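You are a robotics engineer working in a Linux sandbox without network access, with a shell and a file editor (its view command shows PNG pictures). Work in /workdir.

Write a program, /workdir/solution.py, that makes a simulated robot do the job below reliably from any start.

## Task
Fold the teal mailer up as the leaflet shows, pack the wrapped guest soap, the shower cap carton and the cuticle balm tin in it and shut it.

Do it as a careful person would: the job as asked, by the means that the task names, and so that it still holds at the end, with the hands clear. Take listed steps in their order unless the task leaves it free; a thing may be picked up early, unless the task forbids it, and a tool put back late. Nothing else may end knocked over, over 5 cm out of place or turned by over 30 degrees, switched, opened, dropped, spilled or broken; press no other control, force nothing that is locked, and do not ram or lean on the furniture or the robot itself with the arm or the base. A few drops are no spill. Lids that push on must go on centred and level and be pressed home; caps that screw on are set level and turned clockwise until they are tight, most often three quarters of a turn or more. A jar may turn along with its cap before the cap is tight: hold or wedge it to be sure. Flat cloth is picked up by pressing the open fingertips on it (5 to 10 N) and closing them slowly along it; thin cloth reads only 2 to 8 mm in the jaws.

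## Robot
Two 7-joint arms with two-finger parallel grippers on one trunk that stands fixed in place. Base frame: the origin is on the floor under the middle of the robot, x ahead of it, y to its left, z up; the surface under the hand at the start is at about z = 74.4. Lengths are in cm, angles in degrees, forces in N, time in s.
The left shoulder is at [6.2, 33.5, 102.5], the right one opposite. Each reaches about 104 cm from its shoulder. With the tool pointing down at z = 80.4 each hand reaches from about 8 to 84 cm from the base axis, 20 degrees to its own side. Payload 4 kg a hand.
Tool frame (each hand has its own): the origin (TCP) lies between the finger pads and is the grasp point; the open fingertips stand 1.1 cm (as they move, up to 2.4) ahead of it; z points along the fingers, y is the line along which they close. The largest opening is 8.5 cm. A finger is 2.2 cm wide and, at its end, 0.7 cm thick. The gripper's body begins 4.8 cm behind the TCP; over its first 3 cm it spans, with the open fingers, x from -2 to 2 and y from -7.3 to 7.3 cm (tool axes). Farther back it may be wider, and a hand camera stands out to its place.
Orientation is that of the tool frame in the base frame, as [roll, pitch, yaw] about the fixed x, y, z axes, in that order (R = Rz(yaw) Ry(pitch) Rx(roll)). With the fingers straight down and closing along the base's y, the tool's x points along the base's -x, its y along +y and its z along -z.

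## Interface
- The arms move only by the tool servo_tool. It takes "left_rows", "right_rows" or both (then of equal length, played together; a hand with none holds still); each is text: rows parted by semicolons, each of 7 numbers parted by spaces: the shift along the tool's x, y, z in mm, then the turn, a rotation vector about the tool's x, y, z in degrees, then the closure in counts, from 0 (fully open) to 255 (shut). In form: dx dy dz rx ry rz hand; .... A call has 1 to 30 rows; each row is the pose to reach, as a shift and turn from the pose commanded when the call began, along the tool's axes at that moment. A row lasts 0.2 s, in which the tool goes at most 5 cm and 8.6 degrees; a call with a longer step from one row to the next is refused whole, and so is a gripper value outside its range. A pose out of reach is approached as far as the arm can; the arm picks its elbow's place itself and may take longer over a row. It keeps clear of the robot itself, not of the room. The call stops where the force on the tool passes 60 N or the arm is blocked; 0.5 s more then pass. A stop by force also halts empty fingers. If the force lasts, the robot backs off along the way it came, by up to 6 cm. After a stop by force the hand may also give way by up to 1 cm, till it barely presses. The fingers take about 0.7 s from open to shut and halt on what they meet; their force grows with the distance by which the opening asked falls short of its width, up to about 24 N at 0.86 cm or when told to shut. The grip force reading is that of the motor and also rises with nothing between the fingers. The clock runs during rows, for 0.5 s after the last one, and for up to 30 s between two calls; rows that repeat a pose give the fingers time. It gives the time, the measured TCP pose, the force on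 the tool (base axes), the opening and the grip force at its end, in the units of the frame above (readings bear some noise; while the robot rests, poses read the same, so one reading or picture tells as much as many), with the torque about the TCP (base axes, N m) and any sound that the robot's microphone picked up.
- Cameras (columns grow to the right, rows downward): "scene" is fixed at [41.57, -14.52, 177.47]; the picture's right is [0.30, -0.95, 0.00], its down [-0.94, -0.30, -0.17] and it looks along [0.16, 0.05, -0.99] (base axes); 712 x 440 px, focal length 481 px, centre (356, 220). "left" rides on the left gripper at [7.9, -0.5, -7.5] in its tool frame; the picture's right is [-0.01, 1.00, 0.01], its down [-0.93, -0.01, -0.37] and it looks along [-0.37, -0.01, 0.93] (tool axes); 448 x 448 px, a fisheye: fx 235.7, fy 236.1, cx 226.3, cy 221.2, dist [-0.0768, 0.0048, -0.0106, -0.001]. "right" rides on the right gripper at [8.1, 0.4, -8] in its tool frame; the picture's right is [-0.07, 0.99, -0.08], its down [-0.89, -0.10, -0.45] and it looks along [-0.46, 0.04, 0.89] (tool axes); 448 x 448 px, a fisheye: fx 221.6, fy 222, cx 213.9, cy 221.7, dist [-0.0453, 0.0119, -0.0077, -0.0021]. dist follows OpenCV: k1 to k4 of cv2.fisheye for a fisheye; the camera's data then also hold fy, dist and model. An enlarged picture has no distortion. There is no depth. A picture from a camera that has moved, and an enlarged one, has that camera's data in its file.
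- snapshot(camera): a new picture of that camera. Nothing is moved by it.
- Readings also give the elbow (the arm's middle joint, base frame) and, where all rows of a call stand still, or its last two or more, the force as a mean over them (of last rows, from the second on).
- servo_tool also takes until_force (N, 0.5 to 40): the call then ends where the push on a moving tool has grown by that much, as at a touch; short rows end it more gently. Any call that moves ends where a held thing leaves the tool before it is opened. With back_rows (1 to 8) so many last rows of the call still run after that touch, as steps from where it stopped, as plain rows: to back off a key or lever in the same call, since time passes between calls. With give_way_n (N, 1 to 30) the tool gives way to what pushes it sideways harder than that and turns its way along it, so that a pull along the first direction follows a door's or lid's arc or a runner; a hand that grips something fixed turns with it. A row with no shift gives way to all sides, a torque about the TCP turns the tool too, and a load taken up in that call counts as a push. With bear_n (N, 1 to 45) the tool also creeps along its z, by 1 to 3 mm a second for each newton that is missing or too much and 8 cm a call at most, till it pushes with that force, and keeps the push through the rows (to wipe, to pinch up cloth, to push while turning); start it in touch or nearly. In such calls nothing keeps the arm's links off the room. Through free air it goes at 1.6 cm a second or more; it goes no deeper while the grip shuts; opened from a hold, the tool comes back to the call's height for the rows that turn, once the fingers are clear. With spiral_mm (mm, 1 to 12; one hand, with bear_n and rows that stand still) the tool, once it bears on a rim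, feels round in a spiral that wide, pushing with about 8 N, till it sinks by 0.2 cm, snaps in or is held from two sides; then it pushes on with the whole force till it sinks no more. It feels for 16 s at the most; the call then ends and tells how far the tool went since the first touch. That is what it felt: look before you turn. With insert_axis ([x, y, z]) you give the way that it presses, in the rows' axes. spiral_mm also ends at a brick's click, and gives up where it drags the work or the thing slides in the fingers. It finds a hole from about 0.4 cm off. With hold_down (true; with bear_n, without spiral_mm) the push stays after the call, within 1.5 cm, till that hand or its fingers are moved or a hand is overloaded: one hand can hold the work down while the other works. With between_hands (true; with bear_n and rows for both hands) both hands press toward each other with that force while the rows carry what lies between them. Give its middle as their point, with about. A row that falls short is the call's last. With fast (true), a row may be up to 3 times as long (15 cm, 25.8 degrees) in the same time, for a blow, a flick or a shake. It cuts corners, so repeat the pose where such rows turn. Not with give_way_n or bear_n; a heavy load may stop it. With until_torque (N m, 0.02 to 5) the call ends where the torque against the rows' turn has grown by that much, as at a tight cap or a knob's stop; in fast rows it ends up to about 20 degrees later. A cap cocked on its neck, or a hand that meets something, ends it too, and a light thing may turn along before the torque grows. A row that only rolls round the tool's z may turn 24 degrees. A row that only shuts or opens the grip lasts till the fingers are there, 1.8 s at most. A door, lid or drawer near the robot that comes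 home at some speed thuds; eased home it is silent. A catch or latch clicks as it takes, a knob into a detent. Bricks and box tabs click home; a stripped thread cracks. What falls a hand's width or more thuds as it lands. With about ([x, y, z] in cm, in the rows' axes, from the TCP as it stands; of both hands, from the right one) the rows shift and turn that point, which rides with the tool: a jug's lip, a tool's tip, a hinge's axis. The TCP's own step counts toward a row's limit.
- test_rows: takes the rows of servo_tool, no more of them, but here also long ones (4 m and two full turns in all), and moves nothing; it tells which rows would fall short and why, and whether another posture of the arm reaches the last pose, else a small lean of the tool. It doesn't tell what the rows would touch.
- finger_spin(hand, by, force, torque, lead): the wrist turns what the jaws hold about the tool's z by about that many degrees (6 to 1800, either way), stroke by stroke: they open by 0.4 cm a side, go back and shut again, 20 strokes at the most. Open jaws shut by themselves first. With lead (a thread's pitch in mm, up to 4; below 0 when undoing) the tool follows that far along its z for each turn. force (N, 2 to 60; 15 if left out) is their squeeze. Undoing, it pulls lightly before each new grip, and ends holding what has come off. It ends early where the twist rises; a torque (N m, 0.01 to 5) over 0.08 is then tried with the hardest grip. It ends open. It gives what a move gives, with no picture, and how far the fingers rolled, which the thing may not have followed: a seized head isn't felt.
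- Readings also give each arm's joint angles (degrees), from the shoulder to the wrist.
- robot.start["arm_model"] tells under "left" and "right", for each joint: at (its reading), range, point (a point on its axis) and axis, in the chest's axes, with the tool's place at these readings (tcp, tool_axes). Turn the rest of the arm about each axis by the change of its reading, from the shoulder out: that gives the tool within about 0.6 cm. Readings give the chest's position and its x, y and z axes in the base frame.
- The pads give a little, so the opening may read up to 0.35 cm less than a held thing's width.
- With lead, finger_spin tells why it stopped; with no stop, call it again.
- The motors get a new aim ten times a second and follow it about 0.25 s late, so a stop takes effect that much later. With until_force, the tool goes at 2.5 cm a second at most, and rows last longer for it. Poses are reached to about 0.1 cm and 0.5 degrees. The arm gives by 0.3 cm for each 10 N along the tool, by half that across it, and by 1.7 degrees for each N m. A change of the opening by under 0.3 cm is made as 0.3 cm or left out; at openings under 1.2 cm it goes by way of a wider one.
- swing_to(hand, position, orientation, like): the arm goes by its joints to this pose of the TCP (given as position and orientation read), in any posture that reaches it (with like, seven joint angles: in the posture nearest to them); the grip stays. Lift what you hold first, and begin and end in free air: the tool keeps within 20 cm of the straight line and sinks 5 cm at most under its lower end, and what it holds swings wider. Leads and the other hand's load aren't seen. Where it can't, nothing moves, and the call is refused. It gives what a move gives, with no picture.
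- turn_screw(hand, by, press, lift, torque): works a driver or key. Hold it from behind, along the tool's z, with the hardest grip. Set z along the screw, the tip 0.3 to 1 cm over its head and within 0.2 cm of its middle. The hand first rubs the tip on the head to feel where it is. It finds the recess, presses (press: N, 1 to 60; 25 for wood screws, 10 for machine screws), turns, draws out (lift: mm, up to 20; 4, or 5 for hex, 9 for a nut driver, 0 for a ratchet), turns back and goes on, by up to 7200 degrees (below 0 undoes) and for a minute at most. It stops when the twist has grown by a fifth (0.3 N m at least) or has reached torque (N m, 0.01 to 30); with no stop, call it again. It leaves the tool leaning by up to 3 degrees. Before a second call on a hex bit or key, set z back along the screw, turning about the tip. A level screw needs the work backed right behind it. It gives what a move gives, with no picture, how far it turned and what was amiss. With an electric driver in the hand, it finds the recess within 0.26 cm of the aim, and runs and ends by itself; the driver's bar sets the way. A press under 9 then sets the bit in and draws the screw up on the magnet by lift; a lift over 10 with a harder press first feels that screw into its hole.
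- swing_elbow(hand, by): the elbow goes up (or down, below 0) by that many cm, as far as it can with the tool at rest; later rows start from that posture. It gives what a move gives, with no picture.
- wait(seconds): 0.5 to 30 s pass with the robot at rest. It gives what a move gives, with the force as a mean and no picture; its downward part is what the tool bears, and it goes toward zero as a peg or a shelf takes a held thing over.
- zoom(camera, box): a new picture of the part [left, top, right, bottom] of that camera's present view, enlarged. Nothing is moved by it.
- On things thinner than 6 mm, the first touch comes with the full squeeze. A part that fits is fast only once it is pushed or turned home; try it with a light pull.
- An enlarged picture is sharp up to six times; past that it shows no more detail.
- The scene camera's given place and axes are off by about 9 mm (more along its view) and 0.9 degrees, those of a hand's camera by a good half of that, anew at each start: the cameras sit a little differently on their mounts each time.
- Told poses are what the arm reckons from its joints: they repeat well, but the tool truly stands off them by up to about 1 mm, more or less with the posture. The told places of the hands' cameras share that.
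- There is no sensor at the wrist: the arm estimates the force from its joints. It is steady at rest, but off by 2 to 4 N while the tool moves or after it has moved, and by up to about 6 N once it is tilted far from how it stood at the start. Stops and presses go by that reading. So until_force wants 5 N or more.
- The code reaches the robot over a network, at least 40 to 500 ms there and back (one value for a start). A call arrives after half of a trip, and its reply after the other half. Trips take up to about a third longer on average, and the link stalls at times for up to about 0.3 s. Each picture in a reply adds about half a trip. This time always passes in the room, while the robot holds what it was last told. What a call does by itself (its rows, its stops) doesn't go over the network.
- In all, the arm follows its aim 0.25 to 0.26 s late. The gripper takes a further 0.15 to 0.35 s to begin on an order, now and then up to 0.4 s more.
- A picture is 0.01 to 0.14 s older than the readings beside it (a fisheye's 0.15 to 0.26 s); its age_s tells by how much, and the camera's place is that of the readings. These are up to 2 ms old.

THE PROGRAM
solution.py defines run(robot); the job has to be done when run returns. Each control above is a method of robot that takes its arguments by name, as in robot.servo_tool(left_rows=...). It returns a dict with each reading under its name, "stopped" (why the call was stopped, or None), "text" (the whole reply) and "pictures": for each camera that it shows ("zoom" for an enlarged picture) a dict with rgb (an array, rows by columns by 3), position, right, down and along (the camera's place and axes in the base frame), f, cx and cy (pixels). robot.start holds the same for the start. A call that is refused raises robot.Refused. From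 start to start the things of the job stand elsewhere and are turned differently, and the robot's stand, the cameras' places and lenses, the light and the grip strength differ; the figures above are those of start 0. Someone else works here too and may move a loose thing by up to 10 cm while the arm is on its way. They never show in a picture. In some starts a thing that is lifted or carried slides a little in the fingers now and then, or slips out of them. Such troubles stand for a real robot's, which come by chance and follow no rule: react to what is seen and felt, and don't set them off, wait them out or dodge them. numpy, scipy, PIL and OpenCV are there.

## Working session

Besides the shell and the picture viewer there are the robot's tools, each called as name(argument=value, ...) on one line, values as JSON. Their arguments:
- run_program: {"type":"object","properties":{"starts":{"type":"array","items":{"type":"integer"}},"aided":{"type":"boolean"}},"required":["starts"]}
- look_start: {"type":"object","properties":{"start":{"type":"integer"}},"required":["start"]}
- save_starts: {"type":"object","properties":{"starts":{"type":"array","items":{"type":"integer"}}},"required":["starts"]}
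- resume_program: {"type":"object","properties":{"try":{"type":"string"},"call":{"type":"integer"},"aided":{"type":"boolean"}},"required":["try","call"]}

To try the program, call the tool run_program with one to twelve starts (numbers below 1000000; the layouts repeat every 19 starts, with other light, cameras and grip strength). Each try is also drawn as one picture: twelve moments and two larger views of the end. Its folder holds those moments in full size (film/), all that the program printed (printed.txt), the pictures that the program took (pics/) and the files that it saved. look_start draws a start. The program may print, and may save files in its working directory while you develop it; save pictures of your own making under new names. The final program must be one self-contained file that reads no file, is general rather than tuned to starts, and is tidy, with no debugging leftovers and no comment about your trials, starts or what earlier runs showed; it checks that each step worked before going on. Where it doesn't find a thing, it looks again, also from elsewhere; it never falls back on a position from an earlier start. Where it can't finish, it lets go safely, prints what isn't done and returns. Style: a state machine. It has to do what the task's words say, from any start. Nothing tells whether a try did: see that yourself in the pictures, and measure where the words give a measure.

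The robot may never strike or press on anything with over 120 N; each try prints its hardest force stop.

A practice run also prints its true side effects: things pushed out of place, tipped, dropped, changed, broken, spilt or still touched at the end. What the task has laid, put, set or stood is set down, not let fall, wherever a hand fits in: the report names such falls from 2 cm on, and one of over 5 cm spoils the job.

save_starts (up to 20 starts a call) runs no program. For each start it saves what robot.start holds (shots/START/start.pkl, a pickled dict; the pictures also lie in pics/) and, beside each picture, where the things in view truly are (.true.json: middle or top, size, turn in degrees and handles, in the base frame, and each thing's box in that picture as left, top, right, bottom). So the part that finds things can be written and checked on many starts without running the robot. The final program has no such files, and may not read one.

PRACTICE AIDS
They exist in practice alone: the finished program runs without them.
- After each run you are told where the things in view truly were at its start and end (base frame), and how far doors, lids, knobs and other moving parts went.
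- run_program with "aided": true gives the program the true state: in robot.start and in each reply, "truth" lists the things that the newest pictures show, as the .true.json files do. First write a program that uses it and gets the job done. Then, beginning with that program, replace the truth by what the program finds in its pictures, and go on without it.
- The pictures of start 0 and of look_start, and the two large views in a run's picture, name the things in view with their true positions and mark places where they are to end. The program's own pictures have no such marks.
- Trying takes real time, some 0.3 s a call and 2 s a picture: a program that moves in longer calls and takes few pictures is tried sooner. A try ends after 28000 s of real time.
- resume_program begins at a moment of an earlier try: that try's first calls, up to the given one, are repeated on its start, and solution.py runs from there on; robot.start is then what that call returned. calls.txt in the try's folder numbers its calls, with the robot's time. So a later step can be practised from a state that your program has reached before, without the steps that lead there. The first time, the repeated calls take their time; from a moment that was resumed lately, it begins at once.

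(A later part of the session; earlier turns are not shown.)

run_program(starts=[68,69,70,71,72,73,74,75,76,77], aided=true)

```text
start 68: the program ran to its end; ended at 947 s after 446 calls; force stops 0; side effects: none; picture: runs/059_start68/film.png
truly, at the start (base frame, cm): teal mailer middle [54.1, 19.3, 73.7], turned -167.0 degrees; wrapped guest soap middle [67.3, -11.0, 74.4], turned 120.0 degrees; teal mailer inside top [54.2, 18.9, 73.8], turned -167.0 degrees; shower cap carton middle [59.7, -22.9, 74.4], turned -63.0 degrees; cuticle balm tin middle [44.4, 49.1, 74.5], turned -136.0 degrees; teal mailer front wall middle [52.2, 27.6, 73.7], turned to 0.0 degrees (shut 90.0, open 0.0); teal mailer right lid wing middle [47.4, 0.2, 73.7], turned to 0.0 degrees (shut 90.0, open 0.0); teal mailer left front ear middle [63.7, 30.1, 73.7], turned to -0.0 degrees (shut 90.0, open 0.0); teal mailer right front ear middle [40.7, 24.8, 73.7], turned to -0.0 degrees (shut 90.0, open 0.0); teal mailer tuck flap middle [59.8, -5.0, 73.7], turned to -0.0 degrees (shut 90.0, open 0.0); teal mailer lid middle [58.0, 2.9, 73.7], turned to -0.0 degrees (shut 90.0, open 0.0); teal mailer right back ear middle [44.5, 8.5, 73.7], turned to 0.0 degrees (shut 90.0, open 0.0); teal mailer left outer wall middle [66.3, 22.2, 73.7], turned to -0.0 degrees (shut 90.0, open 0.0); teal mailer right outer wall middle [42.0, 16.5, 73.7], turned to -0.0 degrees (shut 90.0, open 0.0); teal mailer left wall top middle [69.4, 22.9, 73.7], turned to 0.0 degrees (shut 90.0, open 0.0); teal mailer right wall top middle [38.9, 15.8, 73.7], turned to 0.0 degrees (shut 90.0, open 0.0)
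truly, at the end (base frame, cm): teal mailer right wall top middle [57.9, -9.6, 79.5], turned to 88.2 degrees (shut 90.0, open 0.0); teal mailer left wall top middle [57.9, 9.2, 79.5], turned to 88.1 degrees (shut 90.0, open 0.0); teal mailer right lid wing middle [57.7, -9.0, 77.2], turned to 88.2 degrees (shut 90.0, open 0.0); teal mailer right outer wall middle [57.9, -9.8, 76.6], turned to 89.6 degrees (shut 90.0, open 0.0); teal mailer left lid wing middle [57.7, 8.6, 77.2], turned to 88.7 degrees (shut 90.0, open 0.0); teal mailer left outer wall middle [57.9, 9.4, 76.6], turned to 89.5 degrees (shut 90.0, open 0.0); teal mailer left inner wall middle [57.9, 8.9, 76.6], turned to 91.4 degrees (shut 90.0, open 0.0); teal mailer lid middle [57.9, -0.2, 79.4], turned to 89.4 degrees (shut 90.0, open 0.0); teal mailer tuck flap middle [52.4, -0.2, 76.7], turned to 90.2 degrees (shut 90.0, open 0.0); teal mailer front wall middle [52.2, -0.2, 76.5], turned to 89.1 degrees (shut 90.0, open 0.0); teal mailer back wall middle [63.4, -0.2, 76.6], turned to 91.3 degrees (shut 90.0, open 0.0)
truly, parts that move: teal mailer front wall turns from 90 (shut) to 0 (open) degrees: 0 at the start, -49.8 to 133 on the way, 89.1 at the end; teal mailer right lid wing turns from 90 (shut) to 0 (open) degrees: 0 at the start, -9 to 98.5 on the way, 88.2 at the end; teal mailer left front ear turns from 90 (shut) to 0 (open) degrees: -0 at the start, -0 to 172 on the way, 89.5 at the end; teal mailer right front ear turns from 90 (shut) to 0 (open) degrees: -0 at the start, -0 to 171.8 on the way, 89.5 at the end; teal mailer tuck flap turns from 90 (shut) to 0 (open) degrees: -0 at the start, -0 to 114.9 on the way, 90.2 at the end; teal mailer lid turns from 90 (shut) to 0 (open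) degrees: -0 at the start, -4.7 to 89.4 on the way, 89.4 at the end; teal mailer right back ear turns from 90 (shut) to 0 (open) degrees: 0 at the start, 0 to 172 on the way, 89.5 at the end; teal mailer left outer wall turns from 90 (shut) to 0 (open) degrees: -0 at the start, -0.7 to 90.4 on the way, 89.5 at the end
The mailer is folded, packed and shut.

start 69: the program ran to its end; ended at 453 s after 219 calls; force stops 0; side effects: none; picture: runs/059_start69/film.png
truly, at the start (base frame, cm): teal mailer middle [45.1, -14.1, 74.4], turned -63.0 degrees; wrapped guest soap middle [53.9, -43.1, 75.1], turned -35.0 degrees; teal mailer inside top [45.5, -14.0, 74.5], turned -63.0 degrees; shower cap carton middle [65.5, 21.5, 75.2], turned 11.0 degrees; cuticle balm tin middle [32.0, -32.8, 75.2], turned -9.0 degrees; teal mailer left wall top middle [38.1, -0.2, 74.4], turned to 0.0 degrees (shut 90.0, open 0.0); teal mailer left inner wall middle [36.7, 2.6, 74.4], turned to 0.0 degrees (shut 90.0, open 0.0); teal mailer left outer wall middle [39.5, -3.0, 74.4], turned to -0.0 degrees (shut 90.0, open 0.0); teal mailer left front ear middle [32.3, -7.4, 74.4], turned to -0.0 degrees (shut 90.0, open 0.0); teal mailer left back ear middle [47.2, 0.2, 74.4], turned to 0.0 degrees (shut 90.0, open 0.0); teal mailer right inner wall middle [53.6, -30.8, 74.4], turned to 0.0 degrees (shut 90.0, open 0.0); teal mailer right wall top middle [52.2, -28.1, 74.4], turned to 0.0 degrees (shut 90.0, open 0.0); teal mailer left lid wing middle [55.4, 3.3, 74.4], turned to 0.0 degrees (shut 90.0, open 0.0); teal mailer front wall middle [37.6, -18.0, 74.4], turned to 0.0 degrees (shut 90.0, open 0.0); teal mailer back wall middle [52.7, -10.3,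 74.4], turned to -0.0 degrees (shut 90.0, open 0.0); teal mailer right front ear middle [43.0, -28.4, 74.4], turned to -0.0 degrees (shut 90.0, open 0.0)
truly, at the end (base frame, cm): teal mailer middle [46.1, -9.0, 74.4], turned -98.0 degrees; wrapped guest soap middle [53.9, -43.1, 75.1], turned -35.0 degrees; teal mailer inside top [46.5, -9.1, 74.5], turned -98.0 degrees; shower cap carton middle [71.1, 36.1, 75.2], turned 11.0 degrees; cuticle balm tin middle [36.3, -39.7, 75.2], turned -10.0 degrees; teal mailer right lid wing middle [55.2, -21.2, 84.7], turned to 9.4 degrees (shut 90.0, open 0.0); teal mailer tuck flap middle [60.9, -11.0, 91.4], turned to 0.2 degrees (shut 90.0, open 0.0); teal mailer right back ear middle [49.4, -19.0, 78.0], turned to 87.7 degrees (shut 90.0, open 0.0); teal mailer right inner wall middle [43.6, -27.5, 75.1], turned to -0.0 degrees (shut 90.0, open 0.0); teal mailer right wall top middle [44.1, -24.5, 74.9], turned to 0.2 degrees (shut 90.0, open 0.0); teal mailer right front ear middle [38.7, -17.8, 78.0], turned to 80.8 degrees (shut 90.0, open 0.0); teal mailer lid middle [56.9, -10.4, 84.4], turned to -4.6 degrees (shut 90.0, open 0.0); teal mailer right outer wall middle [44.5, -21.4, 74.6], turned to 4.2 degrees (shut 90.0, open 0.0); teal mailer back wall middle [52.9, -9.9, 77.1], turned to 64.4 degrees (shut 90.0, open 0.0); teal mailer left inner wall middle [47.7, 3.0, 82.0], turned to 13.5 degrees (shut 90.0, open 0.0); teal mailer front wall middle [38.3, -8.0, 76.2], turned to 38.7 degrees (shut 90.0, open 0.0)
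truly, parts that move: teal mailer left wall top turns from 90 (shut) to 0 (open) degrees: 0 at the start, -10 to 88.3 on the way, 70.9 at the end; teal mailer left inner wall turns from 90 (shut) to 0 (open) degrees: 0 at the start, -9.8 to 21.4 on the way, 13.5 at the end; teal mailer left outer wall turns from 90 (shut) to 0 (open) degrees: -0 at the start, -0.9 to 90 on the way, 71.9 at the end; teal mailer left front ear turns from 90 (shut) to 0 (open) degrees: -0 at the start, -0 to 170.6 on the way, 89.5 at the end; teal mailer left back ear turns from 90 (shut) to 0 (open) degrees: 0 at the start, -0.2 to 172 on the way, 98.5 at the end; teal mailer right inner wall turns from 90 (shut) to 0 (open) degrees: 0 at the start, 0 to 0 on the way, -0 at the end; teal mailer right wall top turns from 90 (shut) to 0 (open) degrees: 0 at the start, 0 to 0.2 on the way, 0.2 at the end; teal mailer left lid wing turns from 90 (shut) to 0 (open) degrees: 0 at the start, 0 to 82.1 on the way, 71.6 at the end
roll_side_in: the inner wall's tabs have not clicked home
roll_side_in: a pose is out of reach
roll_side_in: a pose is out of reach
roll_side_in: a pose is out of reach
Not done: folding the mailer up, packing the wrapped guest soap, packing the shower cap carton, packing the cuticle balm tin, shutting the mailer.

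start 70: the program ran to its end; ended at 923 s after 523 calls; force stops 0; side effects: none; picture: runs/059_start70/film.png
truly, at the start (base frame, cm): teal mailer middle [45.4, 8.3, 73.9], turned 107.0 degrees; wrapped guest soap middle [57.8, -25.5, 74.8], turned 178.0 degrees; teal mailer inside top [45.0, 8.2, 74.0], turned 107.0 degrees; shower cap carton middle [64.7, -23.1, 74.7], turned 91.0 degrees; cuticle balm tin middle [57.5, 25.7, 74.7], turned 90.0 degrees; teal mailer left inner wall middle [50.9, -9.6, 73.9], turned to -0.0 degrees (shut 90.0, open 0.0); teal mailer right front ear middle [49.9, 22.0, 73.9], turned to -0.0 degrees (shut 90.0, open 0.0); teal mailer left wall top middle [50.0, -6.6, 73.9], turned to -0.0 degrees (shut 90.0, open 0.0); teal mailer right wall top middle [40.8, 23.2, 73.9], turned to -0.0 degrees (shut 90.0, open 0.0); teal mailer right outer wall middle [41.8, 20.2, 73.9], turned to -0.0 degrees (shut 90.0, open 0.0); teal mailer right inner wall middle [39.9, 26.2, 73.9], turned to 0.0 degrees (shut 90.0, open 0.0); teal mailer left outer wall middle [49.1, -3.7, 73.9], turned to -0.0 degrees (shut 90.0, open 0.0); teal mailer left back ear middle [40.9, -5.4, 73.9], turned to 0.0 degrees (shut 90.0, open 0.0); teal mailer front wall middle [53.5, 10.8, 73.9], turned to 0.0 degrees (shut 90.0, open 0.0); teal mailer right back ear middle [34.0, 17.1, 73.9], turned to -0.0 degrees (shut 90.0, open 0.0); teal mailer left front ear middle [56.9, -0.5, 73.9], turned to -0.0 degrees (shut 90.0, open 0.0)
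truly, at the end (base frame, cm): teal mailer middle [57.6, -0.1, 73.9], turned -90.0 degrees; wrapped guest soap middle [57.0, -5.7, 75.0], turned -3.0 degrees; teal mailer right wall top middle [57.6, -9.4, 79.8], turned to 87.7 degrees (shut 90.0, open 0.0); teal mailer left wall top middle [57.7, 9.3, 79.8], turned to 88.0 degrees (shut 90.0, open 0.0); teal mailer right lid wing middle [57.5, -8.9, 77.5], turned to 88.3 degrees (shut 90.0, open 0.0); teal mailer right outer wall middle [57.6, -9.7, 76.9], turned to 89.6 degrees (shut 90.0, open 0.0); teal mailer left outer wall middle [57.7, 9.5, 76.9], turned to 89.6 degrees (shut 90.0, open 0.0); teal mailer left lid wing middle [57.5, 8.8, 77.5], turned to 88.4 degrees (shut 90.0, open 0.0); teal mailer right inner wall middle [57.6, -9.2, 76.9], turned to 92.2 degrees (shut 90.0, open 0.0); teal mailer left inner wall middle [57.7, 9.1, 76.9], turned to 91.8 degrees (shut 90.0, open 0.0); teal mailer left back ear middle [60.7, 9.3, 76.6], turned to 89.5 degrees (shut 90.0, open 0.0); teal mailer lid middle [57.6, -0.1, 79.7], turned to 89.6 degrees (shut 90.0, open 0.0); teal mailer tuck flap middle [52.2, 0.0, 77.0], turned to 90.0 degrees (shut 90.0, open 0.0); teal mailer front wall middle [52.0, 0.0, 76.8], turned to 89.1 degrees (shut 90.0, open 0.0); teal mailer back wall middle [63.2, -0.1, 76.9], turned to 91.3 degrees (shut 90.0, open 0.0)
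truly, parts that move: teal mailer left inner wall turns from 90 (shut) to 0 (open) degrees: -0 at the start, -0 to 102 on the way, 91.8 at the end; teal mailer right front ear turns from 90 (shut) to 0 (open) degrees: -0 at the start, -0 to 171.9 on the way, 89.5 at the end; teal mailer left wall top turns from 90 (shut) to 0 (open) degrees: -0 at the start, -0.1 to 103.4 on the way, 88 at the end; teal mailer right wall top turns from 90 (shut) to 0 (open) degrees: -0 at the start, -0 to 103.4 on the way, 87.7 at the end; teal mailer right outer wall turns from 90 (shut) to 0 (open) degrees: -0 at the start, -1.1 to 90.4 on the way, 89.6 at the end; teal mailer right inner wall turns from 90 (shut) to 0 (open) degrees: 0 at the start, 0 to 106.3 on the way, 92.2 at the end; teal mailer left outer wall turns from 90 (shut) to 0 (open) degrees: -0 at the start, -0.9 to 90.4 on the way, 89.6 at the end; teal mailer left back ear turns from 90 (shut) to 0 (open) degrees: 0 at the start, 0 to 172 on the way, 89.5 at the end
pack_item: what the hand held has slipped out
The mailer is folded, packed and shut.

start 71: the program ran to its end; ended at 870 s after 479 calls; force stops 0; side effects: none; picture: runs/059_start71/film.png
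truly, at the start (base frame, cm): teal mailer middle [63.0, -6.5, 73.2], turned 99.0 degrees; wrapped guest soap middle [70.1, -31.1, 74.0], turned -158.0 degrees; teal mailer inside top [62.6, -6.6, 73.3], turned 99.0 degrees; shower cap carton middle [36.2, -32.0, 74.0], turned -172.0 degrees; cuticle balm tin middle [44.4, 24.1, 73.9], turned 91.0 degrees; teal mailer right inner wall middle [60.1, 12.0, 73.2], turned to 0.0 degrees (shut 90.0, open 0.0); teal mailer right wall top middle [60.6, 8.9, 73.2], turned to 0.0 degrees (shut 90.0, open 0.0); teal mailer right back ear middle [52.9, 3.8, 73.2], turned to 0.0 degrees (shut 90.0, open 0.0); teal mailer right outer wall middle [61.1, 5.8, 73.2], turned to -0.0 degrees (shut 90.0, open 0.0); teal mailer right lid wing middle [44.5, 1.6, 73.2], turned to 0.0 degrees (shut 90.0, open 0.0); teal mailer left lid wing middle [47.9, -20.0, 73.2], turned to 0.0 degrees (shut 90.0, open 0.0); teal mailer left back ear middle [56.7, -19.5, 73.2], turned to 0.0 degrees (shut 90.0, open 0.0); teal mailer right front ear middle [69.4, 6.5, 73.2], turned to -0.0 degrees (shut 90.0, open 0.0); teal mailer left inner wall middle [66.0, -25.0, 73.2], turned to 0.0 degrees (shut 90.0, open 0.0); teal mailer left wall top middle [65.5, -21.9, 73.2], turned to 0.0 degrees (shut 90.0, open 0.0); teal mailer left outer wall middle [65.0, -18.9, 73.2], turned to -0.0 degrees (shut 90.0, open 0.0)
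truly, at the end (base frame, cm): teal mailer right wall top middle [57.6, -9.5, 79.0], turned to 88.0 degrees (shut 90.0, open 0.0); teal mailer left wall top middle [57.6, 9.3, 79.0], turned to 87.8 degrees (shut 90.0, open 0.0); teal mailer right lid wing middle [57.4, -8.9, 76.8], turned to 88.9 degrees (shut 90.0, open 0.0); teal mailer right outer wall middle [57.6, -9.7, 76.1], turned to 89.5 degrees (shut 90.0, open 0.0); teal mailer left lid wing middle [57.4, 8.7, 76.8], turned to 88.2 degrees (shut 90.0, open 0.0); teal mailer left outer wall middle [57.6, 9.5, 76.1], turned to 89.6 degrees (shut 90.0, open 0.0); teal mailer left inner wall middle [57.6, 9.0, 76.2], turned to 92.1 degrees (shut 90.0, open 0.0); teal mailer lid middle [57.6, -0.1, 79.0], turned to 88.9 degrees (shut 90.0, open 0.0); teal mailer tuck flap middle [52.1, -0.1, 76.4], turned to 90.7 degrees (shut 90.0, open 0.0); teal mailer front wall middle [51.9, -0.1, 76.1], turned to 89.1 degrees (shut 90.0, open 0.0); teal mailer back wall middle [63.1, -0.1, 76.1], turned to 91.3 degrees (shut 90.0, open 0.0)
truly, parts that move: teal mailer right inner wall turns from 90 (shut) to 0 (open) degrees: 0 at the start, 0 to 102.5 on the way, 91.3 at the end; teal mailer right wall top turns from 90 (shut) to 0 (open) degrees: 0 at the start, 0 to 103.5 on the way, 88 at the end; teal mailer right back ear turns from 90 (shut) to 0 (open) degrees: 0 at the start, 0 to 172 on the way, 89.5 at the end; teal mailer right outer wall turns from 90 (shut) to 0 (open) degrees: -0 at the start, -0.8 to 90.4 on the way, 89.5 at the end; teal mailer right lid wing turns from 90 (shut) to 0 (open) degrees: 0 at the start, -7.7 to 97.3 on the way, 88.9 at the end; teal mailer left lid wing turns from 90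 (shut) to 0 (open) degrees: 0 at the start, 0 to 98.6 on the way, 88.2 at the end; teal mailer left back ear turns from 90 (shut) to 0 (open) degrees: 0 at the start, 0 to 172 on the way, 89.5 at the end; teal mailer right front ear turns from 90 (shut) to 0 (open) degrees: -0 at the start, -0 to 170.6 on the way, 89.5 at the end
The mailer is folded, packed and shut.

start 72: the program ran to its end; ended at 854 s after 463 calls; force stops 0; side effects: none; picture: runs/059_start72/film.png
truly, at the start (base frame, cm): teal mailer middle [59.2, -15.1, 74.8], turned 66.0 degrees; wrapped guest soap middle [68.8, -43.9, 75.6], turned 60.0 degrees; teal mailer inside top [58.8, -14.9, 74.9], turned 66.0 degrees; shower cap carton middle [63.1, 22.0, 75.6], turned -161.0 degrees; cuticle balm tin middle [40.6, -33.6, 75.5], turned 76.0 degrees; teal mailer tuck flap middle [36.4, -5.0, 74.8], turned to -0.0 degrees (shut 90.0, open 0.0); teal mailer right lid wing middle [48.0, 1.8, 74.8], turned to 0.0 degrees (shut 90.0, open 0.0); teal mailer lid middle [43.7, -8.3, 74.8], turned to -0.0 degrees (shut 90.0, open 0.0); teal mailer left inner wall middle [51.7, -32.2, 74.8], turned to 0.0 degrees (shut 90.0, open 0.0); teal mailer right back ear middle [56.3, -0.9, 74.8], turned to 0.0 degrees (shut 90.0, open 0.0); teal mailer back wall middle [51.4, -11.6, 74.8], turned to -0.0 degrees (shut 90.0, open 0.0); teal mailer left lid wing middle [39.2, -18.2, 74.8], turned to 0.0 degrees (shut 90.0, open 0.0); teal mailer left wall top middle [52.9, -29.4, 74.8], turned to 0.0 degrees (shut 90.0, open 0.0); teal mailer left outer wall middle [54.2, -26.5, 74.8], turned to -0.0 degrees (shut 90.0, open 0.0); teal mailer left back ear middle [46.8, -22.5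, 74.8], turned to 0.0 degrees (shut 90.0, open 0.0); teal mailer left front ear middle [62.1, -29.2, 74.8], turned to -0.0 degrees (shut 90.0, open 0.0)
truly, at the end (base frame, cm): teal mailer right wall top middle [57.5, -9.5, 80.6], turned to 87.5 degrees (shut 90.0, open 0.0); teal mailer left wall top middle [57.2, 9.2, 80.6], turned to 90.3 degrees (shut 90.0, open 0.0); teal mailer right lid wing middle [57.3, -8.9, 78.4], turned to 88.3 degrees (shut 90.0, open 0.0); teal mailer right outer wall middle [57.5, -9.7, 77.7], turned to 89.6 degrees (shut 90.0, open 0.0); teal mailer left lid wing middle [57.1, 8.7, 78.4], turned to 88.0 degrees (shut 90.0, open 0.0); teal mailer left outer wall middle [57.2, 9.5, 77.7], turned to 89.6 degrees (shut 90.0, open 0.0); teal mailer right inner wall middle [57.5, -9.2, 77.8], turned to 92.4 degrees (shut 90.0, open 0.0); teal mailer left inner wall middle [57.3, 9.0, 77.8], turned to 89.9 degrees (shut 90.0, open 0.0); teal mailer lid middle [57.4, -0.1, 80.5], turned to 89.5 degrees (shut 90.0, open 0.0); teal mailer tuck flap middle [51.9, -0.2, 77.9], turned to 90.1 degrees (shut 90.0, open 0.0); teal mailer front wall middle [51.7, -0.2, 77.7], turned to 89.1 degrees (shut 90.0, open 0.0); teal mailer back wall middle [62.9, -0.1, 77.7], turned to 91.2 degrees (shut 90.0, open 0.0)
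truly, parts that move: teal mailer tuck flap turns from 90 (shut) to 0 (open) degrees: -0 at the start, -0 to 113.2 on the way, 90.1 at the end; teal mailer right lid wing turns from 90 (shut) to 0 (open) degrees: 0 at the start, 0 to 96.8 on the way, 88.3 at the end; teal mailer lid turns from 90 (shut) to 0 (open) degrees: -0 at the start, -3.7 to 89.5 on the way, 89.5 at the end; teal mailer left inner wall turns from 90 (shut) to 0 (open) degrees: 0 at the start, 0 to 103.8 on the way, 89.9 at the end; teal mailer right back ear turns from 90 (shut) to 0 (open) degrees: 0 at the start, 0 to 172 on the way, 89.5 at the end; teal mailer back wall turns from 90 (shut) to 0 (open) degrees: -0 at the start, -0.1 to 91.3 on the way, 91.2 at the end; teal mailer left lid wing turns from 90 (shut) to 0 (open) degrees: 0 at the start, -7.9 to 98.4 on the way, 88 at the end; teal mailer left wall top turns from 90 (shut) to 0 (open) degrees: 0 at the start, 0 to 103.1 on the way, 90.3 at the end
The mailer is folded, packed and shut.

start 73: the program ran to its end; ended at 714 s after 385 calls; force stops 0; side effects: none; picture: runs/059_start73/film.png
truly, at the start (base frame, cm): teal mailer middle [45.1, -15.7, 74.7], turned -101.0 degrees; wrapped guest soap middle [54.5, -44.8, 75.4], turned 97.0 degrees; teal mailer inside top [45.5, -15.8, 74.8], turned -101.0 degrees; shower cap carton middle [75.4, 9.3, 75.5], turned -5.0 degrees; cuticle balm tin middle [47.7, -49.4, 75.5], turned 177.0 degrees; teal mailer right lid wing middle [59.6, -29.8, 74.7], turned to 0.0 degrees (shut 90.0, open 0.0); teal mailer left front ear middle [39.2, -2.5, 74.7], turned to -0.0 degrees (shut 90.0, open 0.0); teal mailer right back ear middle [50.9, -28.9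, 74.7], turned to 0.0 degrees (shut 90.0, open 0.0); teal mailer right inner wall middle [41.4, -34.0, 74.7], turned to 0.0 degrees (shut 90.0, open 0.0); teal mailer left wall top middle [48.1, -0.4, 74.7], turned to 0.0 degrees (shut 90.0, open 0.0); teal mailer left outer wall middle [47.5, -3.4, 74.7], turned to -0.0 degrees (shut 90.0, open 0.0); teal mailer right wall top middle [42.0, -31.0, 74.7], turned to 0.0 degrees (shut 90.0, open 0.0); teal mailer left inner wall middle [48.8, 2.6, 74.7], turned to 0.0 degrees (shut 90.0, open 0.0); teal mailer front wall middle [36.8, -14.0, 74.7], turned to 0.0 degrees (shut 90.0, open 0.0); teal mailer right outer wall middle [42.6, -28.0, 74.7], turned to 0.0 degrees (shut 90.0, open 0.0); teal mailer left back ear middle [55.6, -5.8, 74.7], turned to 0.0 degrees (shut 90.0, open 0.0)
truly, at the end (base frame, cm): teal mailer right wall top middle [57.6, -9.7, 80.5], turned to 87.7 degrees (shut 90.0, open 0.0); teal mailer left wall top middle [57.6, 9.0, 80.5], turned to 88.0 degrees (shut 90.0, open 0.0); teal mailer right lid wing middle [57.4, -9.1, 78.3], turned to 88.9 degrees (shut 90.0, open 0.0); teal mailer right outer wall middle [57.6, -9.9, 77.6], turned to 89.5 degrees (shut 90.0, open 0.0); teal mailer left lid wing middle [57.4, 8.5, 78.3], turned to 88.1 degrees (shut 90.0, open 0.0); teal mailer left outer wall middle [57.6, 9.3, 77.6], turned to 89.6 degrees (shut 90.0, open 0.0); teal mailer left inner wall middle [57.6, 8.8, 77.7], turned to 92.0 degrees (shut 90.0, open 0.0); teal mailer lid middle [57.6, -0.3, 80.5], turned to 88.9 degrees (shut 90.0, open 0.0); teal mailer tuck flap middle [52.2, -0.3, 77.9], turned to 90.7 degrees (shut 90.0, open 0.0); teal mailer front wall middle [52.0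, -0.3, 77.6], turned to 89.1 degrees (shut 90.0, open 0.0); teal mailer back wall middle [63.2, -0.3, 77.6], turned to 91.3 degrees (shut 90.0, open 0.0)
truly, parts that move: teal mailer right lid wing turns from 90 (shut) to 0 (open) degrees: 0 at the start, -0.7 to 95.2 on the way, 88.9 at the end; teal mailer left front ear turns from 90 (shut) to 0 (open) degrees: -0 at the start, -0 to 172 on the way, 89.5 at the end; teal mailer right back ear turns from 90 (shut) to 0 (open) degrees: 0 at the start, -0.1 to 172 on the way, 89.5 at the end; teal mailer right inner wall turns from 90 (shut) to 0 (open) degrees: 0 at the start, 0 to 107.1 on the way, 91.6 at the end; teal mailer left wall top turns from 90 (shut) to 0 (open) degrees: 0 at the start, 0 to 100.7 on the way, 88 at the end; teal mailer left outer wall turns from 90 (shut) to 0 (open) degrees: -0 at the start, -0.7 to 90.3 on the way, 89.6 at the end; teal mailer right wall top turns from 90 (shut) to 0 (open) degrees: 0 at the start, 0 to 97.5 on the way, 87.7 at the end; teal mailer left inner wall turns from 90 (shut) to 0 (open) degrees: 0 at the start, 0 to 102 on the way, 92 at the end
The mailer is folded, packed and shut.

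start 74: the program ran to its end; ended at 946 s after 467 calls; force stops 0; side effects: none; picture: runs/059_start74/film.png
truly, at the start (base frame, cm): teal mailer middle [51.9, 2.8, 74.9], turned -97.0 degrees; wrapped guest soap middle [64.2, -23.4, 75.7], turned -145.0 degrees; teal mailer inside top [52.3, 2.8, 75.0], turned -97.0 degrees; shower cap carton middle [40.5, -25.9, 75.7], turned -27.0 degrees; cuticle balm tin middle [47.4, 33.3, 75.6], turned -134.0 degrees; teal mailer left inner wall middle [54.2, 21.4, 74.9], turned to 0.0 degrees (shut 90.0, open 0.0); teal mailer left wall top middle [53.8, 18.3, 74.9], turned to 0.0 degrees (shut 90.0, open 0.0); teal mailer left outer wall middle [53.4, 15.2, 74.9], turned to -0.0 degrees (shut 90.0, open 0.0); teal mailer left front ear middle [45.1, 15.5, 74.9], turned to -0.0 degrees (shut 90.0, open 0.0); teal mailer right inner wall middle [49.7, -15.8, 74.9], turned to 0.0 degrees (shut 90.0, open 0.0); teal mailer right wall top middle [50.1, -12.7, 74.9], turned to 0.0 degrees (shut 90.0, open 0.0); teal mailer right outer wall middle [50.4, -9.6, 74.9], turned to -0.0 degrees (shut 90.0, open 0.0); teal mailer left back ear middle [61.6, 13.5, 74.9], turned to 0.0 degrees (shut 90.0, open 0.0); teal mailer right back ear middle [58.8, -9.9, 74.9], turned to 0.0 degrees (shut 90.0, open 0.0); teal mailer right front ear middle [42.3, -7.9, 74.9], turned to -0.0 degrees (shut 90.0, open 0.0); teal mailer front wall middle [43.5, 3.8, 74.9], turned to 0.0 degrees (shut 90.0, open 0.0)
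truly, at the end (base frame, cm): teal mailer right wall top middle [57.6, -9.7, 80.7], turned to 87.5 degrees (shut 90.0, open 0.0); teal mailer left wall top middle [57.7, 9.0, 80.7], turned to 88.4 degrees (shut 90.0, open 0.0); teal mailer right lid wing middle [57.4, -9.2, 78.6], turned to 88.4 degrees (shut 90.0, open 0.0); teal mailer right outer wall middle [57.6, -9.9, 77.8], turned to 89.6 degrees (shut 90.0, open 0.0); teal mailer right inner wall middle [57.6, -9.5, 77.9], turned to 92.3 degrees (shut 90.0, open 0.0); teal mailer left lid wing middle [57.5, 8.5, 78.6], turned to 88.5 degrees (shut 90.0, open 0.0); teal mailer left outer wall middle [57.7, 9.3, 77.8], turned to 89.6 degrees (shut 90.0, open 0.0); teal mailer left inner wall middle [57.7, 8.8, 77.9], turned to 91.3 degrees (shut 90.0, open 0.0); teal mailer lid middle [57.6, -0.3, 80.7], turned to 88.6 degrees (shut 90.0, open 0.0); teal mailer tuck flap middle [52.2, -0.3, 78.1], turned to 91.0 degrees (shut 90.0, open 0.0); teal mailer front wall middle [52.0, -0.3, 77.8], turned to 89.1 degrees (shut 90.0, open 0.0); teal mailer back wall middle [63.2, -0.4, 77.8], turned to 91.3 degrees (shut 90.0, open 0.0)
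truly, parts that move: teal mailer left inner wall turns from 90 (shut) to 0 (open) degrees: 0 at the start, 0 to 104 on the way, 91.3 at the end; teal mailer left wall top turns from 90 (shut) to 0 (open) degrees: 0 at the start, 0 to 102.5 on the way, 88.4 at the end; teal mailer left outer wall turns from 90 (shut) to 0 (open) degrees: -0 at the start, -0.6 to 90.4 on the way, 89.6 at the end; teal mailer left front ear turns from 90 (shut) to 0 (open) degrees: -0 at the start, -0 to 172 on the way, 89.5 at the end; teal mailer right inner wall turns from 90 (shut) to 0 (open) degrees: 0 at the start, 0 to 106.1 on the way, 92.3 at the end; teal mailer right wall top turns from 90 (shut) to 0 (open) degrees: 0 at the start, 0 to 102.8 on the way, 87.5 at the end; teal mailer right outer wall turns from 90 (shut) to 0 (open) degrees: -0 at the start, -0.6 to 90.5 on the way, 89.6 at the end; teal mailer left back ear turns from 90 (shut) to 0 (open) degrees: 0 at the start, 0 to 172 on the way, 89.5 at the end
The mailer is folded, packed and shut.

start 75: the program ran to its end; ended at 867 s after 435 calls; force stops 0; side effects: none; picture: runs/059_start75/film.png
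truly, at the start (base frame, cm): teal mailer middle [60.6, -19.2, 74.4], turned -25.0 degrees; wrapped guest soap middle [52.1, 15.3, 75.2], turned 66.0 degrees; teal mailer inside top [60.8, -18.9, 74.5], turned -25.0 degrees; shower cap carton middle [51.5, -38.9, 75.2], turned 119.0 degrees; cuticle balm tin middle [65.8, -45.3, 75.2], turned 115.0 degrees; teal mailer left lid wing middle [57.8, 0.8, 74.4], turned to 0.0 degrees (shut 90.0, open 0.0); teal mailer left back ear middle [53.4, -6.7, 74.4], turned to 0.0 degrees (shut 90.0, open 0.0); teal mailer left inner wall middle [43.6, -11.4, 74.4], turned to -0.0 degrees (shut 90.0, open 0.0); teal mailer left wall top middle [46.4, -12.7, 74.4], turned to -0.0 degrees (shut 90.0, open 0.0); teal mailer left outer wall middle [49.2, -14.0, 74.4], turned to -0.0 degrees (shut 90.0, open 0.0); teal mailer front wall middle [57.0, -26.9, 74.4], turned to 0.0 degrees (shut 90.0, open 0.0); teal mailer left front ear middle [46.4, -21.8, 74.4], turned to -0.0 degrees (shut 90.0, open 0.0); teal mailer lid middle [67.7, -3.9, 74.4], turned to -0.0 degrees (shut 90.0, open 0.0); teal mailer back wall middle [64.2, -11.5, 74.4], turned to -0.0 degrees (shut 90.0, open 0.0); teal mailer tuck flap middle [71.1, 3.4, 74.4], turned to -0.0 degrees (shut 90.0, open 0.0); teal mailer right front ear middle [67.8, -31.7, 74.4], turned to -0.0 degrees (shut 90.0, open 0.0)
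truly, at the end (base frame, cm): teal mailer right wall top middle [57.7, -9.6, 80.2], turned to 88.5 degrees (shut 90.0, open 0.0); teal mailer left wall top middle [57.6, 9.2, 80.2], turned to 87.8 degrees (shut 90.0, open 0.0); teal mailer right lid wing middle [57.5, -9.0, 78.1], turned to 88.6 degrees (shut 90.0, open 0.0); teal mailer right outer wall middle [57.7, -9.8, 77.3], turned to 89.5 degrees (shut 90.0, open 0.0); teal mailer left lid wing middle [57.4, 8.6, 78.1], turned to 88.4 degrees (shut 90.0, open 0.0); teal mailer left outer wall middle [57.6, 9.4, 77.3], turned to 89.6 degrees (shut 90.0, open 0.0); teal mailer right inner wall middle [57.7, -9.3, 77.4], turned to 91.1 degrees (shut 90.0, open 0.0); teal mailer left inner wall middle [57.6, 8.9, 77.4], turned to 92.0 degrees (shut 90.0, open 0.0); teal mailer lid middle [57.6, -0.2, 80.3], turned to 88.0 degrees (shut 90.0, open 0.0); teal mailer tuck flap middle [52.2, -0.2, 77.8], turned to 91.6 degrees (shut 90.0, open 0.0); teal mailer front wall middle [52.0, -0.2, 77.3], turned to 89.1 degrees (shut 90.0, open 0.0); teal mailer back wall middle [63.2, -0.2, 77.3], turned to 91.3 degrees (shut 90.0, open 0.0)
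truly, parts that move: teal mailer left lid wing turns from 90 (shut) to 0 (open) degrees: 0 at the start, -0.5 to 98 on the way, 88.4 at the end; teal mailer left back ear turns from 90 (shut) to 0 (open) degrees: 0 at the start, -0.1 to 172 on the way, 89.5 at the end; teal mailer left inner wall turns from 90 (shut) to 0 (open) degrees: -0 at the start, -0 to 106.9 on the way, 92 at the end; teal mailer left wall top turns from 90 (shut) to 0 (open) degrees: -0 at the start, -0 to 101 on the way, 87.8 at the end; teal mailer left outer wall turns from 90 (shut) to 0 (open) degrees: -0 at the start, -0.5 to 90.4 on the way, 89.6 at the end; teal mailer front wall turns from 90 (shut) to 0 (open) degrees: 0 at the start, -49.6 to 135.5 on the way, 89.1 at the end; teal mailer left front ear turns from 90 (shut) to 0 (open) degrees: -0 at the start, -0 to 171.6 on the way, 89.5 at the end; teal mailer lid turns from 90 (shut) to 0 (open) degrees: -0 at the start, -3.5 to 88 on the way, 88 at the end
The mailer is folded, packed and shut.

start 76: the program ran to its end; ended at 790 s after 435 calls; force stops 0; side effects: none; picture: runs/059_start76/film.png
truly, at the start (base frame, cm): teal mailer middle [50.8, -11.2, 74.5], turned -49.0 degrees; wrapped guest soap middle [58.1, -38.7, 75.2], turned 179.0 degrees; teal mailer inside top [51.1, -11.0, 74.6], turned -49.0 degrees; shower cap carton middle [45.4, -46.2, 75.2], turned 33.0 degrees; cuticle balm tin middle [72.4, 17.0, 75.2], turned -150.0 degrees; teal mailer left lid wing middle [56.7, 8.2, 74.5], turned to 0.0 degrees (shut 90.0, open 0.0); teal mailer left back ear middle [49.5, 3.2, 74.5], turned to 0.0 degrees (shut 90.0, open 0.0); teal mailer lid middle [63.7, -0.2, 74.5],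 turned to -0.0 degrees (shut 90.0, open 0.0); teal mailer back wall middle [57.3, -5.7, 74.5], turned to -0.0 degrees (shut 90.0, open 0.0); teal mailer left outer wall middle [42.7, -1.7, 74.5], turned to -0.0 degrees (shut 90.0, open 0.0); teal mailer left wall top middle [40.7, 0.6, 74.5], turned to -0.0 degrees (shut 90.0, open 0.0); teal mailer left inner wall middle [38.7, 3.0, 74.5], turned to -0.0 degrees (shut 90.0, open 0.0); teal mailer tuck flap middle [69.8, 5.0, 74.5], turned to -0.0 degrees (shut 90.0, open 0.0); teal mailer right front ear middle [52.2, -25.6, 74.5], turned to -0.0 degrees (shut 90.0, open 0.0); teal mailer right inner wall middle [63.0, -25.4, 74.5], turned to 0.0 degrees (shut 90.0, open 0.0); teal mailer left front ear middle [36.8, -7.7, 74.5], turned to -0.0 degrees (shut 90.0, open 0.0)
truly, at the end (base frame, cm): teal mailer right wall top middle [57.5, -9.5, 80.3], turned to 87.9 degrees (shut 90.0, open 0.0); teal mailer left wall top middle [57.5, 9.2, 80.3], turned to 87.8 degrees (shut 90.0, open 0.0); teal mailer right lid wing middle [57.4, -8.9, 78.0], turned to 88.2 degrees (shut 90.0, open 0.0); teal mailer right outer wall middle [57.5, -9.7, 77.4], turned to 89.6 degrees (shut 90.0, open 0.0); teal mailer left lid wing middle [57.3, 8.7, 78.0], turned to 88.2 degrees (shut 90.0, open 0.0); teal mailer left outer wall middle [57.5, 9.5, 77.4], turned to 89.6 degrees (shut 90.0, open 0.0); teal mailer right inner wall middle [57.5, -9.2, 77.4], turned to 92.1 degrees (shut 90.0, open 0.0); teal mailer left inner wall middle [57.5, 9.0, 77.4], turned to 92.2 degrees (shut 90.0, open 0.0); teal mailer lid middle [57.5, -0.1, 80.2], turned to 89.4 degrees (shut 90.0, open 0.0); teal mailer tuck flap middle [52.0, -0.1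, 77.5], turned to 90.2 degrees (shut 90.0, open 0.0); teal mailer front wall middle [51.9, -0.1, 77.3], turned to 89.1 degrees (shut 90.0, open 0.0); teal mailer back wall middle [63.0, -0.1, 77.4], turned to 91.3 degrees (shut 90.0, open 0.0)
truly, parts that move: teal mailer left lid wing turns from 90 (shut) to 0 (open) degrees: 0 at the start, -8.5 to 97.9 on the way, 88.2 at the end; teal mailer left back ear turns from 90 (shut) to 0 (open) degrees: 0 at the start, 0 to 172 on the way, 89.5 at the end; teal mailer lid turns from 90 (shut) to 0 (open) degrees: -0 at the start, -5.4 to 89.4 on the way, 89.4 at the end; teal mailer back wall turns from 90 (shut) to 0 (open) degrees: -0 at the start, -0 to 91.3 on the way, 91.3 at the end; teal mailer left outer wall turns from 90 (shut) to 0 (open) degrees: -0 at the start, -0.7 to 90.4 on the way, 89.6 at the end; teal mailer left wall top turns from 90 (shut) to 0 (open) degrees: -0 at the start, -0 to 103.4 on the way, 87.8 at the end; teal mailer left inner wall turns from 90 (shut) to 0 (open) degrees: -0 at the start, -0 to 101.8 on the way, 92.2 at the end; teal mailer tuck flap turns from 90 (shut) to 0 (open) degrees: -0 at the start, -0 to 111.8 on the way, 90.2 at the end
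The mailer is folded, packed and shut.

start 77: the program ran to its end; ended at 995 s after 483 calls; force stops 0; side effects: none; picture: runs/059_start77/film.png
truly, at the start (base frame, cm): teal mailer middle [52.4, -5.7, 73.8], turned 156.0 degrees; wrapped guest soap middle [32.3, -37.4, 74.6], turned -119.0 degrees; teal mailer inside top [52.3, -6.0, 73.9], turned 156.0 degrees; shower cap carton middle [67.2, 17.6, 74.5], turned 81.0 degrees; cuticle balm tin middle [52.2, -43.2, 74.6], turned -55.0 degrees; teal mailer right front ear middle [45.0, 6.7, 73.8], turned to -0.0 degrees (shut 90.0, open 0.0); teal mailer right outer wall middle [41.0, -0.6, 73.8], turned to -0.0 degrees (shut 90.0, open 0.0); teal mailer tuck flap middle [42.3, -28.5, 73.8], turned to -0.0 degrees (shut 90.0, open 0.0); teal mailer right wall top middle [38.2, 0.7, 73.8], turned to -0.0 degrees (shut 90.0, open 0.0); teal mailer right inner wall middle [35.3, 1.9, 73.8], turned to -0.0 degrees (shut 90.0, open 0.0); teal mailer front wall middle [55.9, 2.1, 73.8], turned to 0.0 degrees (shut 90.0, open 0.0); teal mailer left lid wing middle [55.5, -25.7, 73.8], turned to 0.0 degrees (shut 90.0, open 0.0); teal mailer lid middle [45.6, -21.1, 73.8], turned to -0.0 degrees (shut 90.0, open 0.0); teal mailer right back ear middle [38.3, -8.5, 73.8], turned to 0.0 degrees (shut 90.0, open 0.0); teal mailer back wall middle [49.0, -13.4, 73.8], turned to -0.0 degrees (shut 90.0, open 0.0); teal mailer left back ear middle [59.8, -18.1, 73.8], turned to 0.0 degrees (shut 90.0, open 0.0)
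truly, at the end (base frame, cm): teal mailer right wall top middle [57.7, -9.4, 79.6], turned to 88.0 degrees (shut 90.0, open 0.0); teal mailer left wall top middle [57.9, 9.3, 79.6], turned to 87.8 degrees (shut 90.0, open 0.0); teal mailer right lid wing middle [57.5, -8.9, 77.5], turned to 88.4 degrees (shut 90.0, open 0.0); teal mailer left lid wing middle [57.6, 8.7, 77.5], turned to 88.4 degrees (shut 90.0, open 0.0); teal mailer right outer wall middle [57.7, -9.7, 76.7], turned to 89.6 degrees (shut 90.0, open 0.0); teal mailer left outer wall middle [57.9, 9.5, 76.7], turned to 89.6 degrees (shut 90.0, open 0.0); teal mailer right inner wall middle [57.7, -9.2, 76.8], turned to 91.8 degrees (shut 90.0, open 0.0); teal mailer left inner wall middle [57.9, 9.0, 76.8], turned to 91.9 degrees (shut 90.0, open 0.0); teal mailer lid middle [57.8, -0.1, 79.7], turned to 87.6 degrees (shut 90.0, open 0.0); teal mailer tuck flap middle [52.3, 0.0, 77.2], turned to 92.0 degrees (shut 90.0, open 0.0); teal mailer front wall middle [52.2, 0.0, 76.7], turned to 89.2 degrees (shut 90.0, open 0.0); teal mailer back wall middle [63.3, -0.1, 76.7], turned to 91.3 degrees (shut 90.0, open 0.0); leaflet middle [88.4, -23.6, 87.0], turned -104.0 degrees
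truly, parts that move: teal mailer right front ear turns from 90 (shut) to 0 (open) degrees: -0 at the start, -0 to 171.1 on the way, 89.5 at the end; teal mailer right outer wall turns from 90 (shut) to 0 (open) degrees: -0 at the start, -0.6 to 89.8 on the way, 89.6 at the end; teal mailer tuck flap turns from 90 (shut) to 0 (open) degrees: -0 at the start, -0.3 to 109.1 on the way, 92 at the end; teal mailer right wall top turns from 90 (shut) to 0 (open) degrees: -0 at the start, -0 to 100.9 on the way, 88 at the end; teal mailer right inner wall turns from 90 (shut) to 0 (open) degrees: -0 at the start, -0.1 to 102.2 on the way, 91.8 at the end; teal mailer front wall turns from 90 (shut) to 0 (open) degrees: 0 at the start, -51.1 to 135.5 on the way, 89.2 at the end; teal mailer left lid wing turns from 90 (shut) to 0 (open) degrees: 0 at the start, -0.3 to 97.3 on the way, 88.4 at the end; teal mailer lid turns from 90 (shut) to 0 (open) degrees: -0 at the start, -5.1 to 87.6 on the way, 87.6 at the end
The mailer is folded, packed and shut.
```

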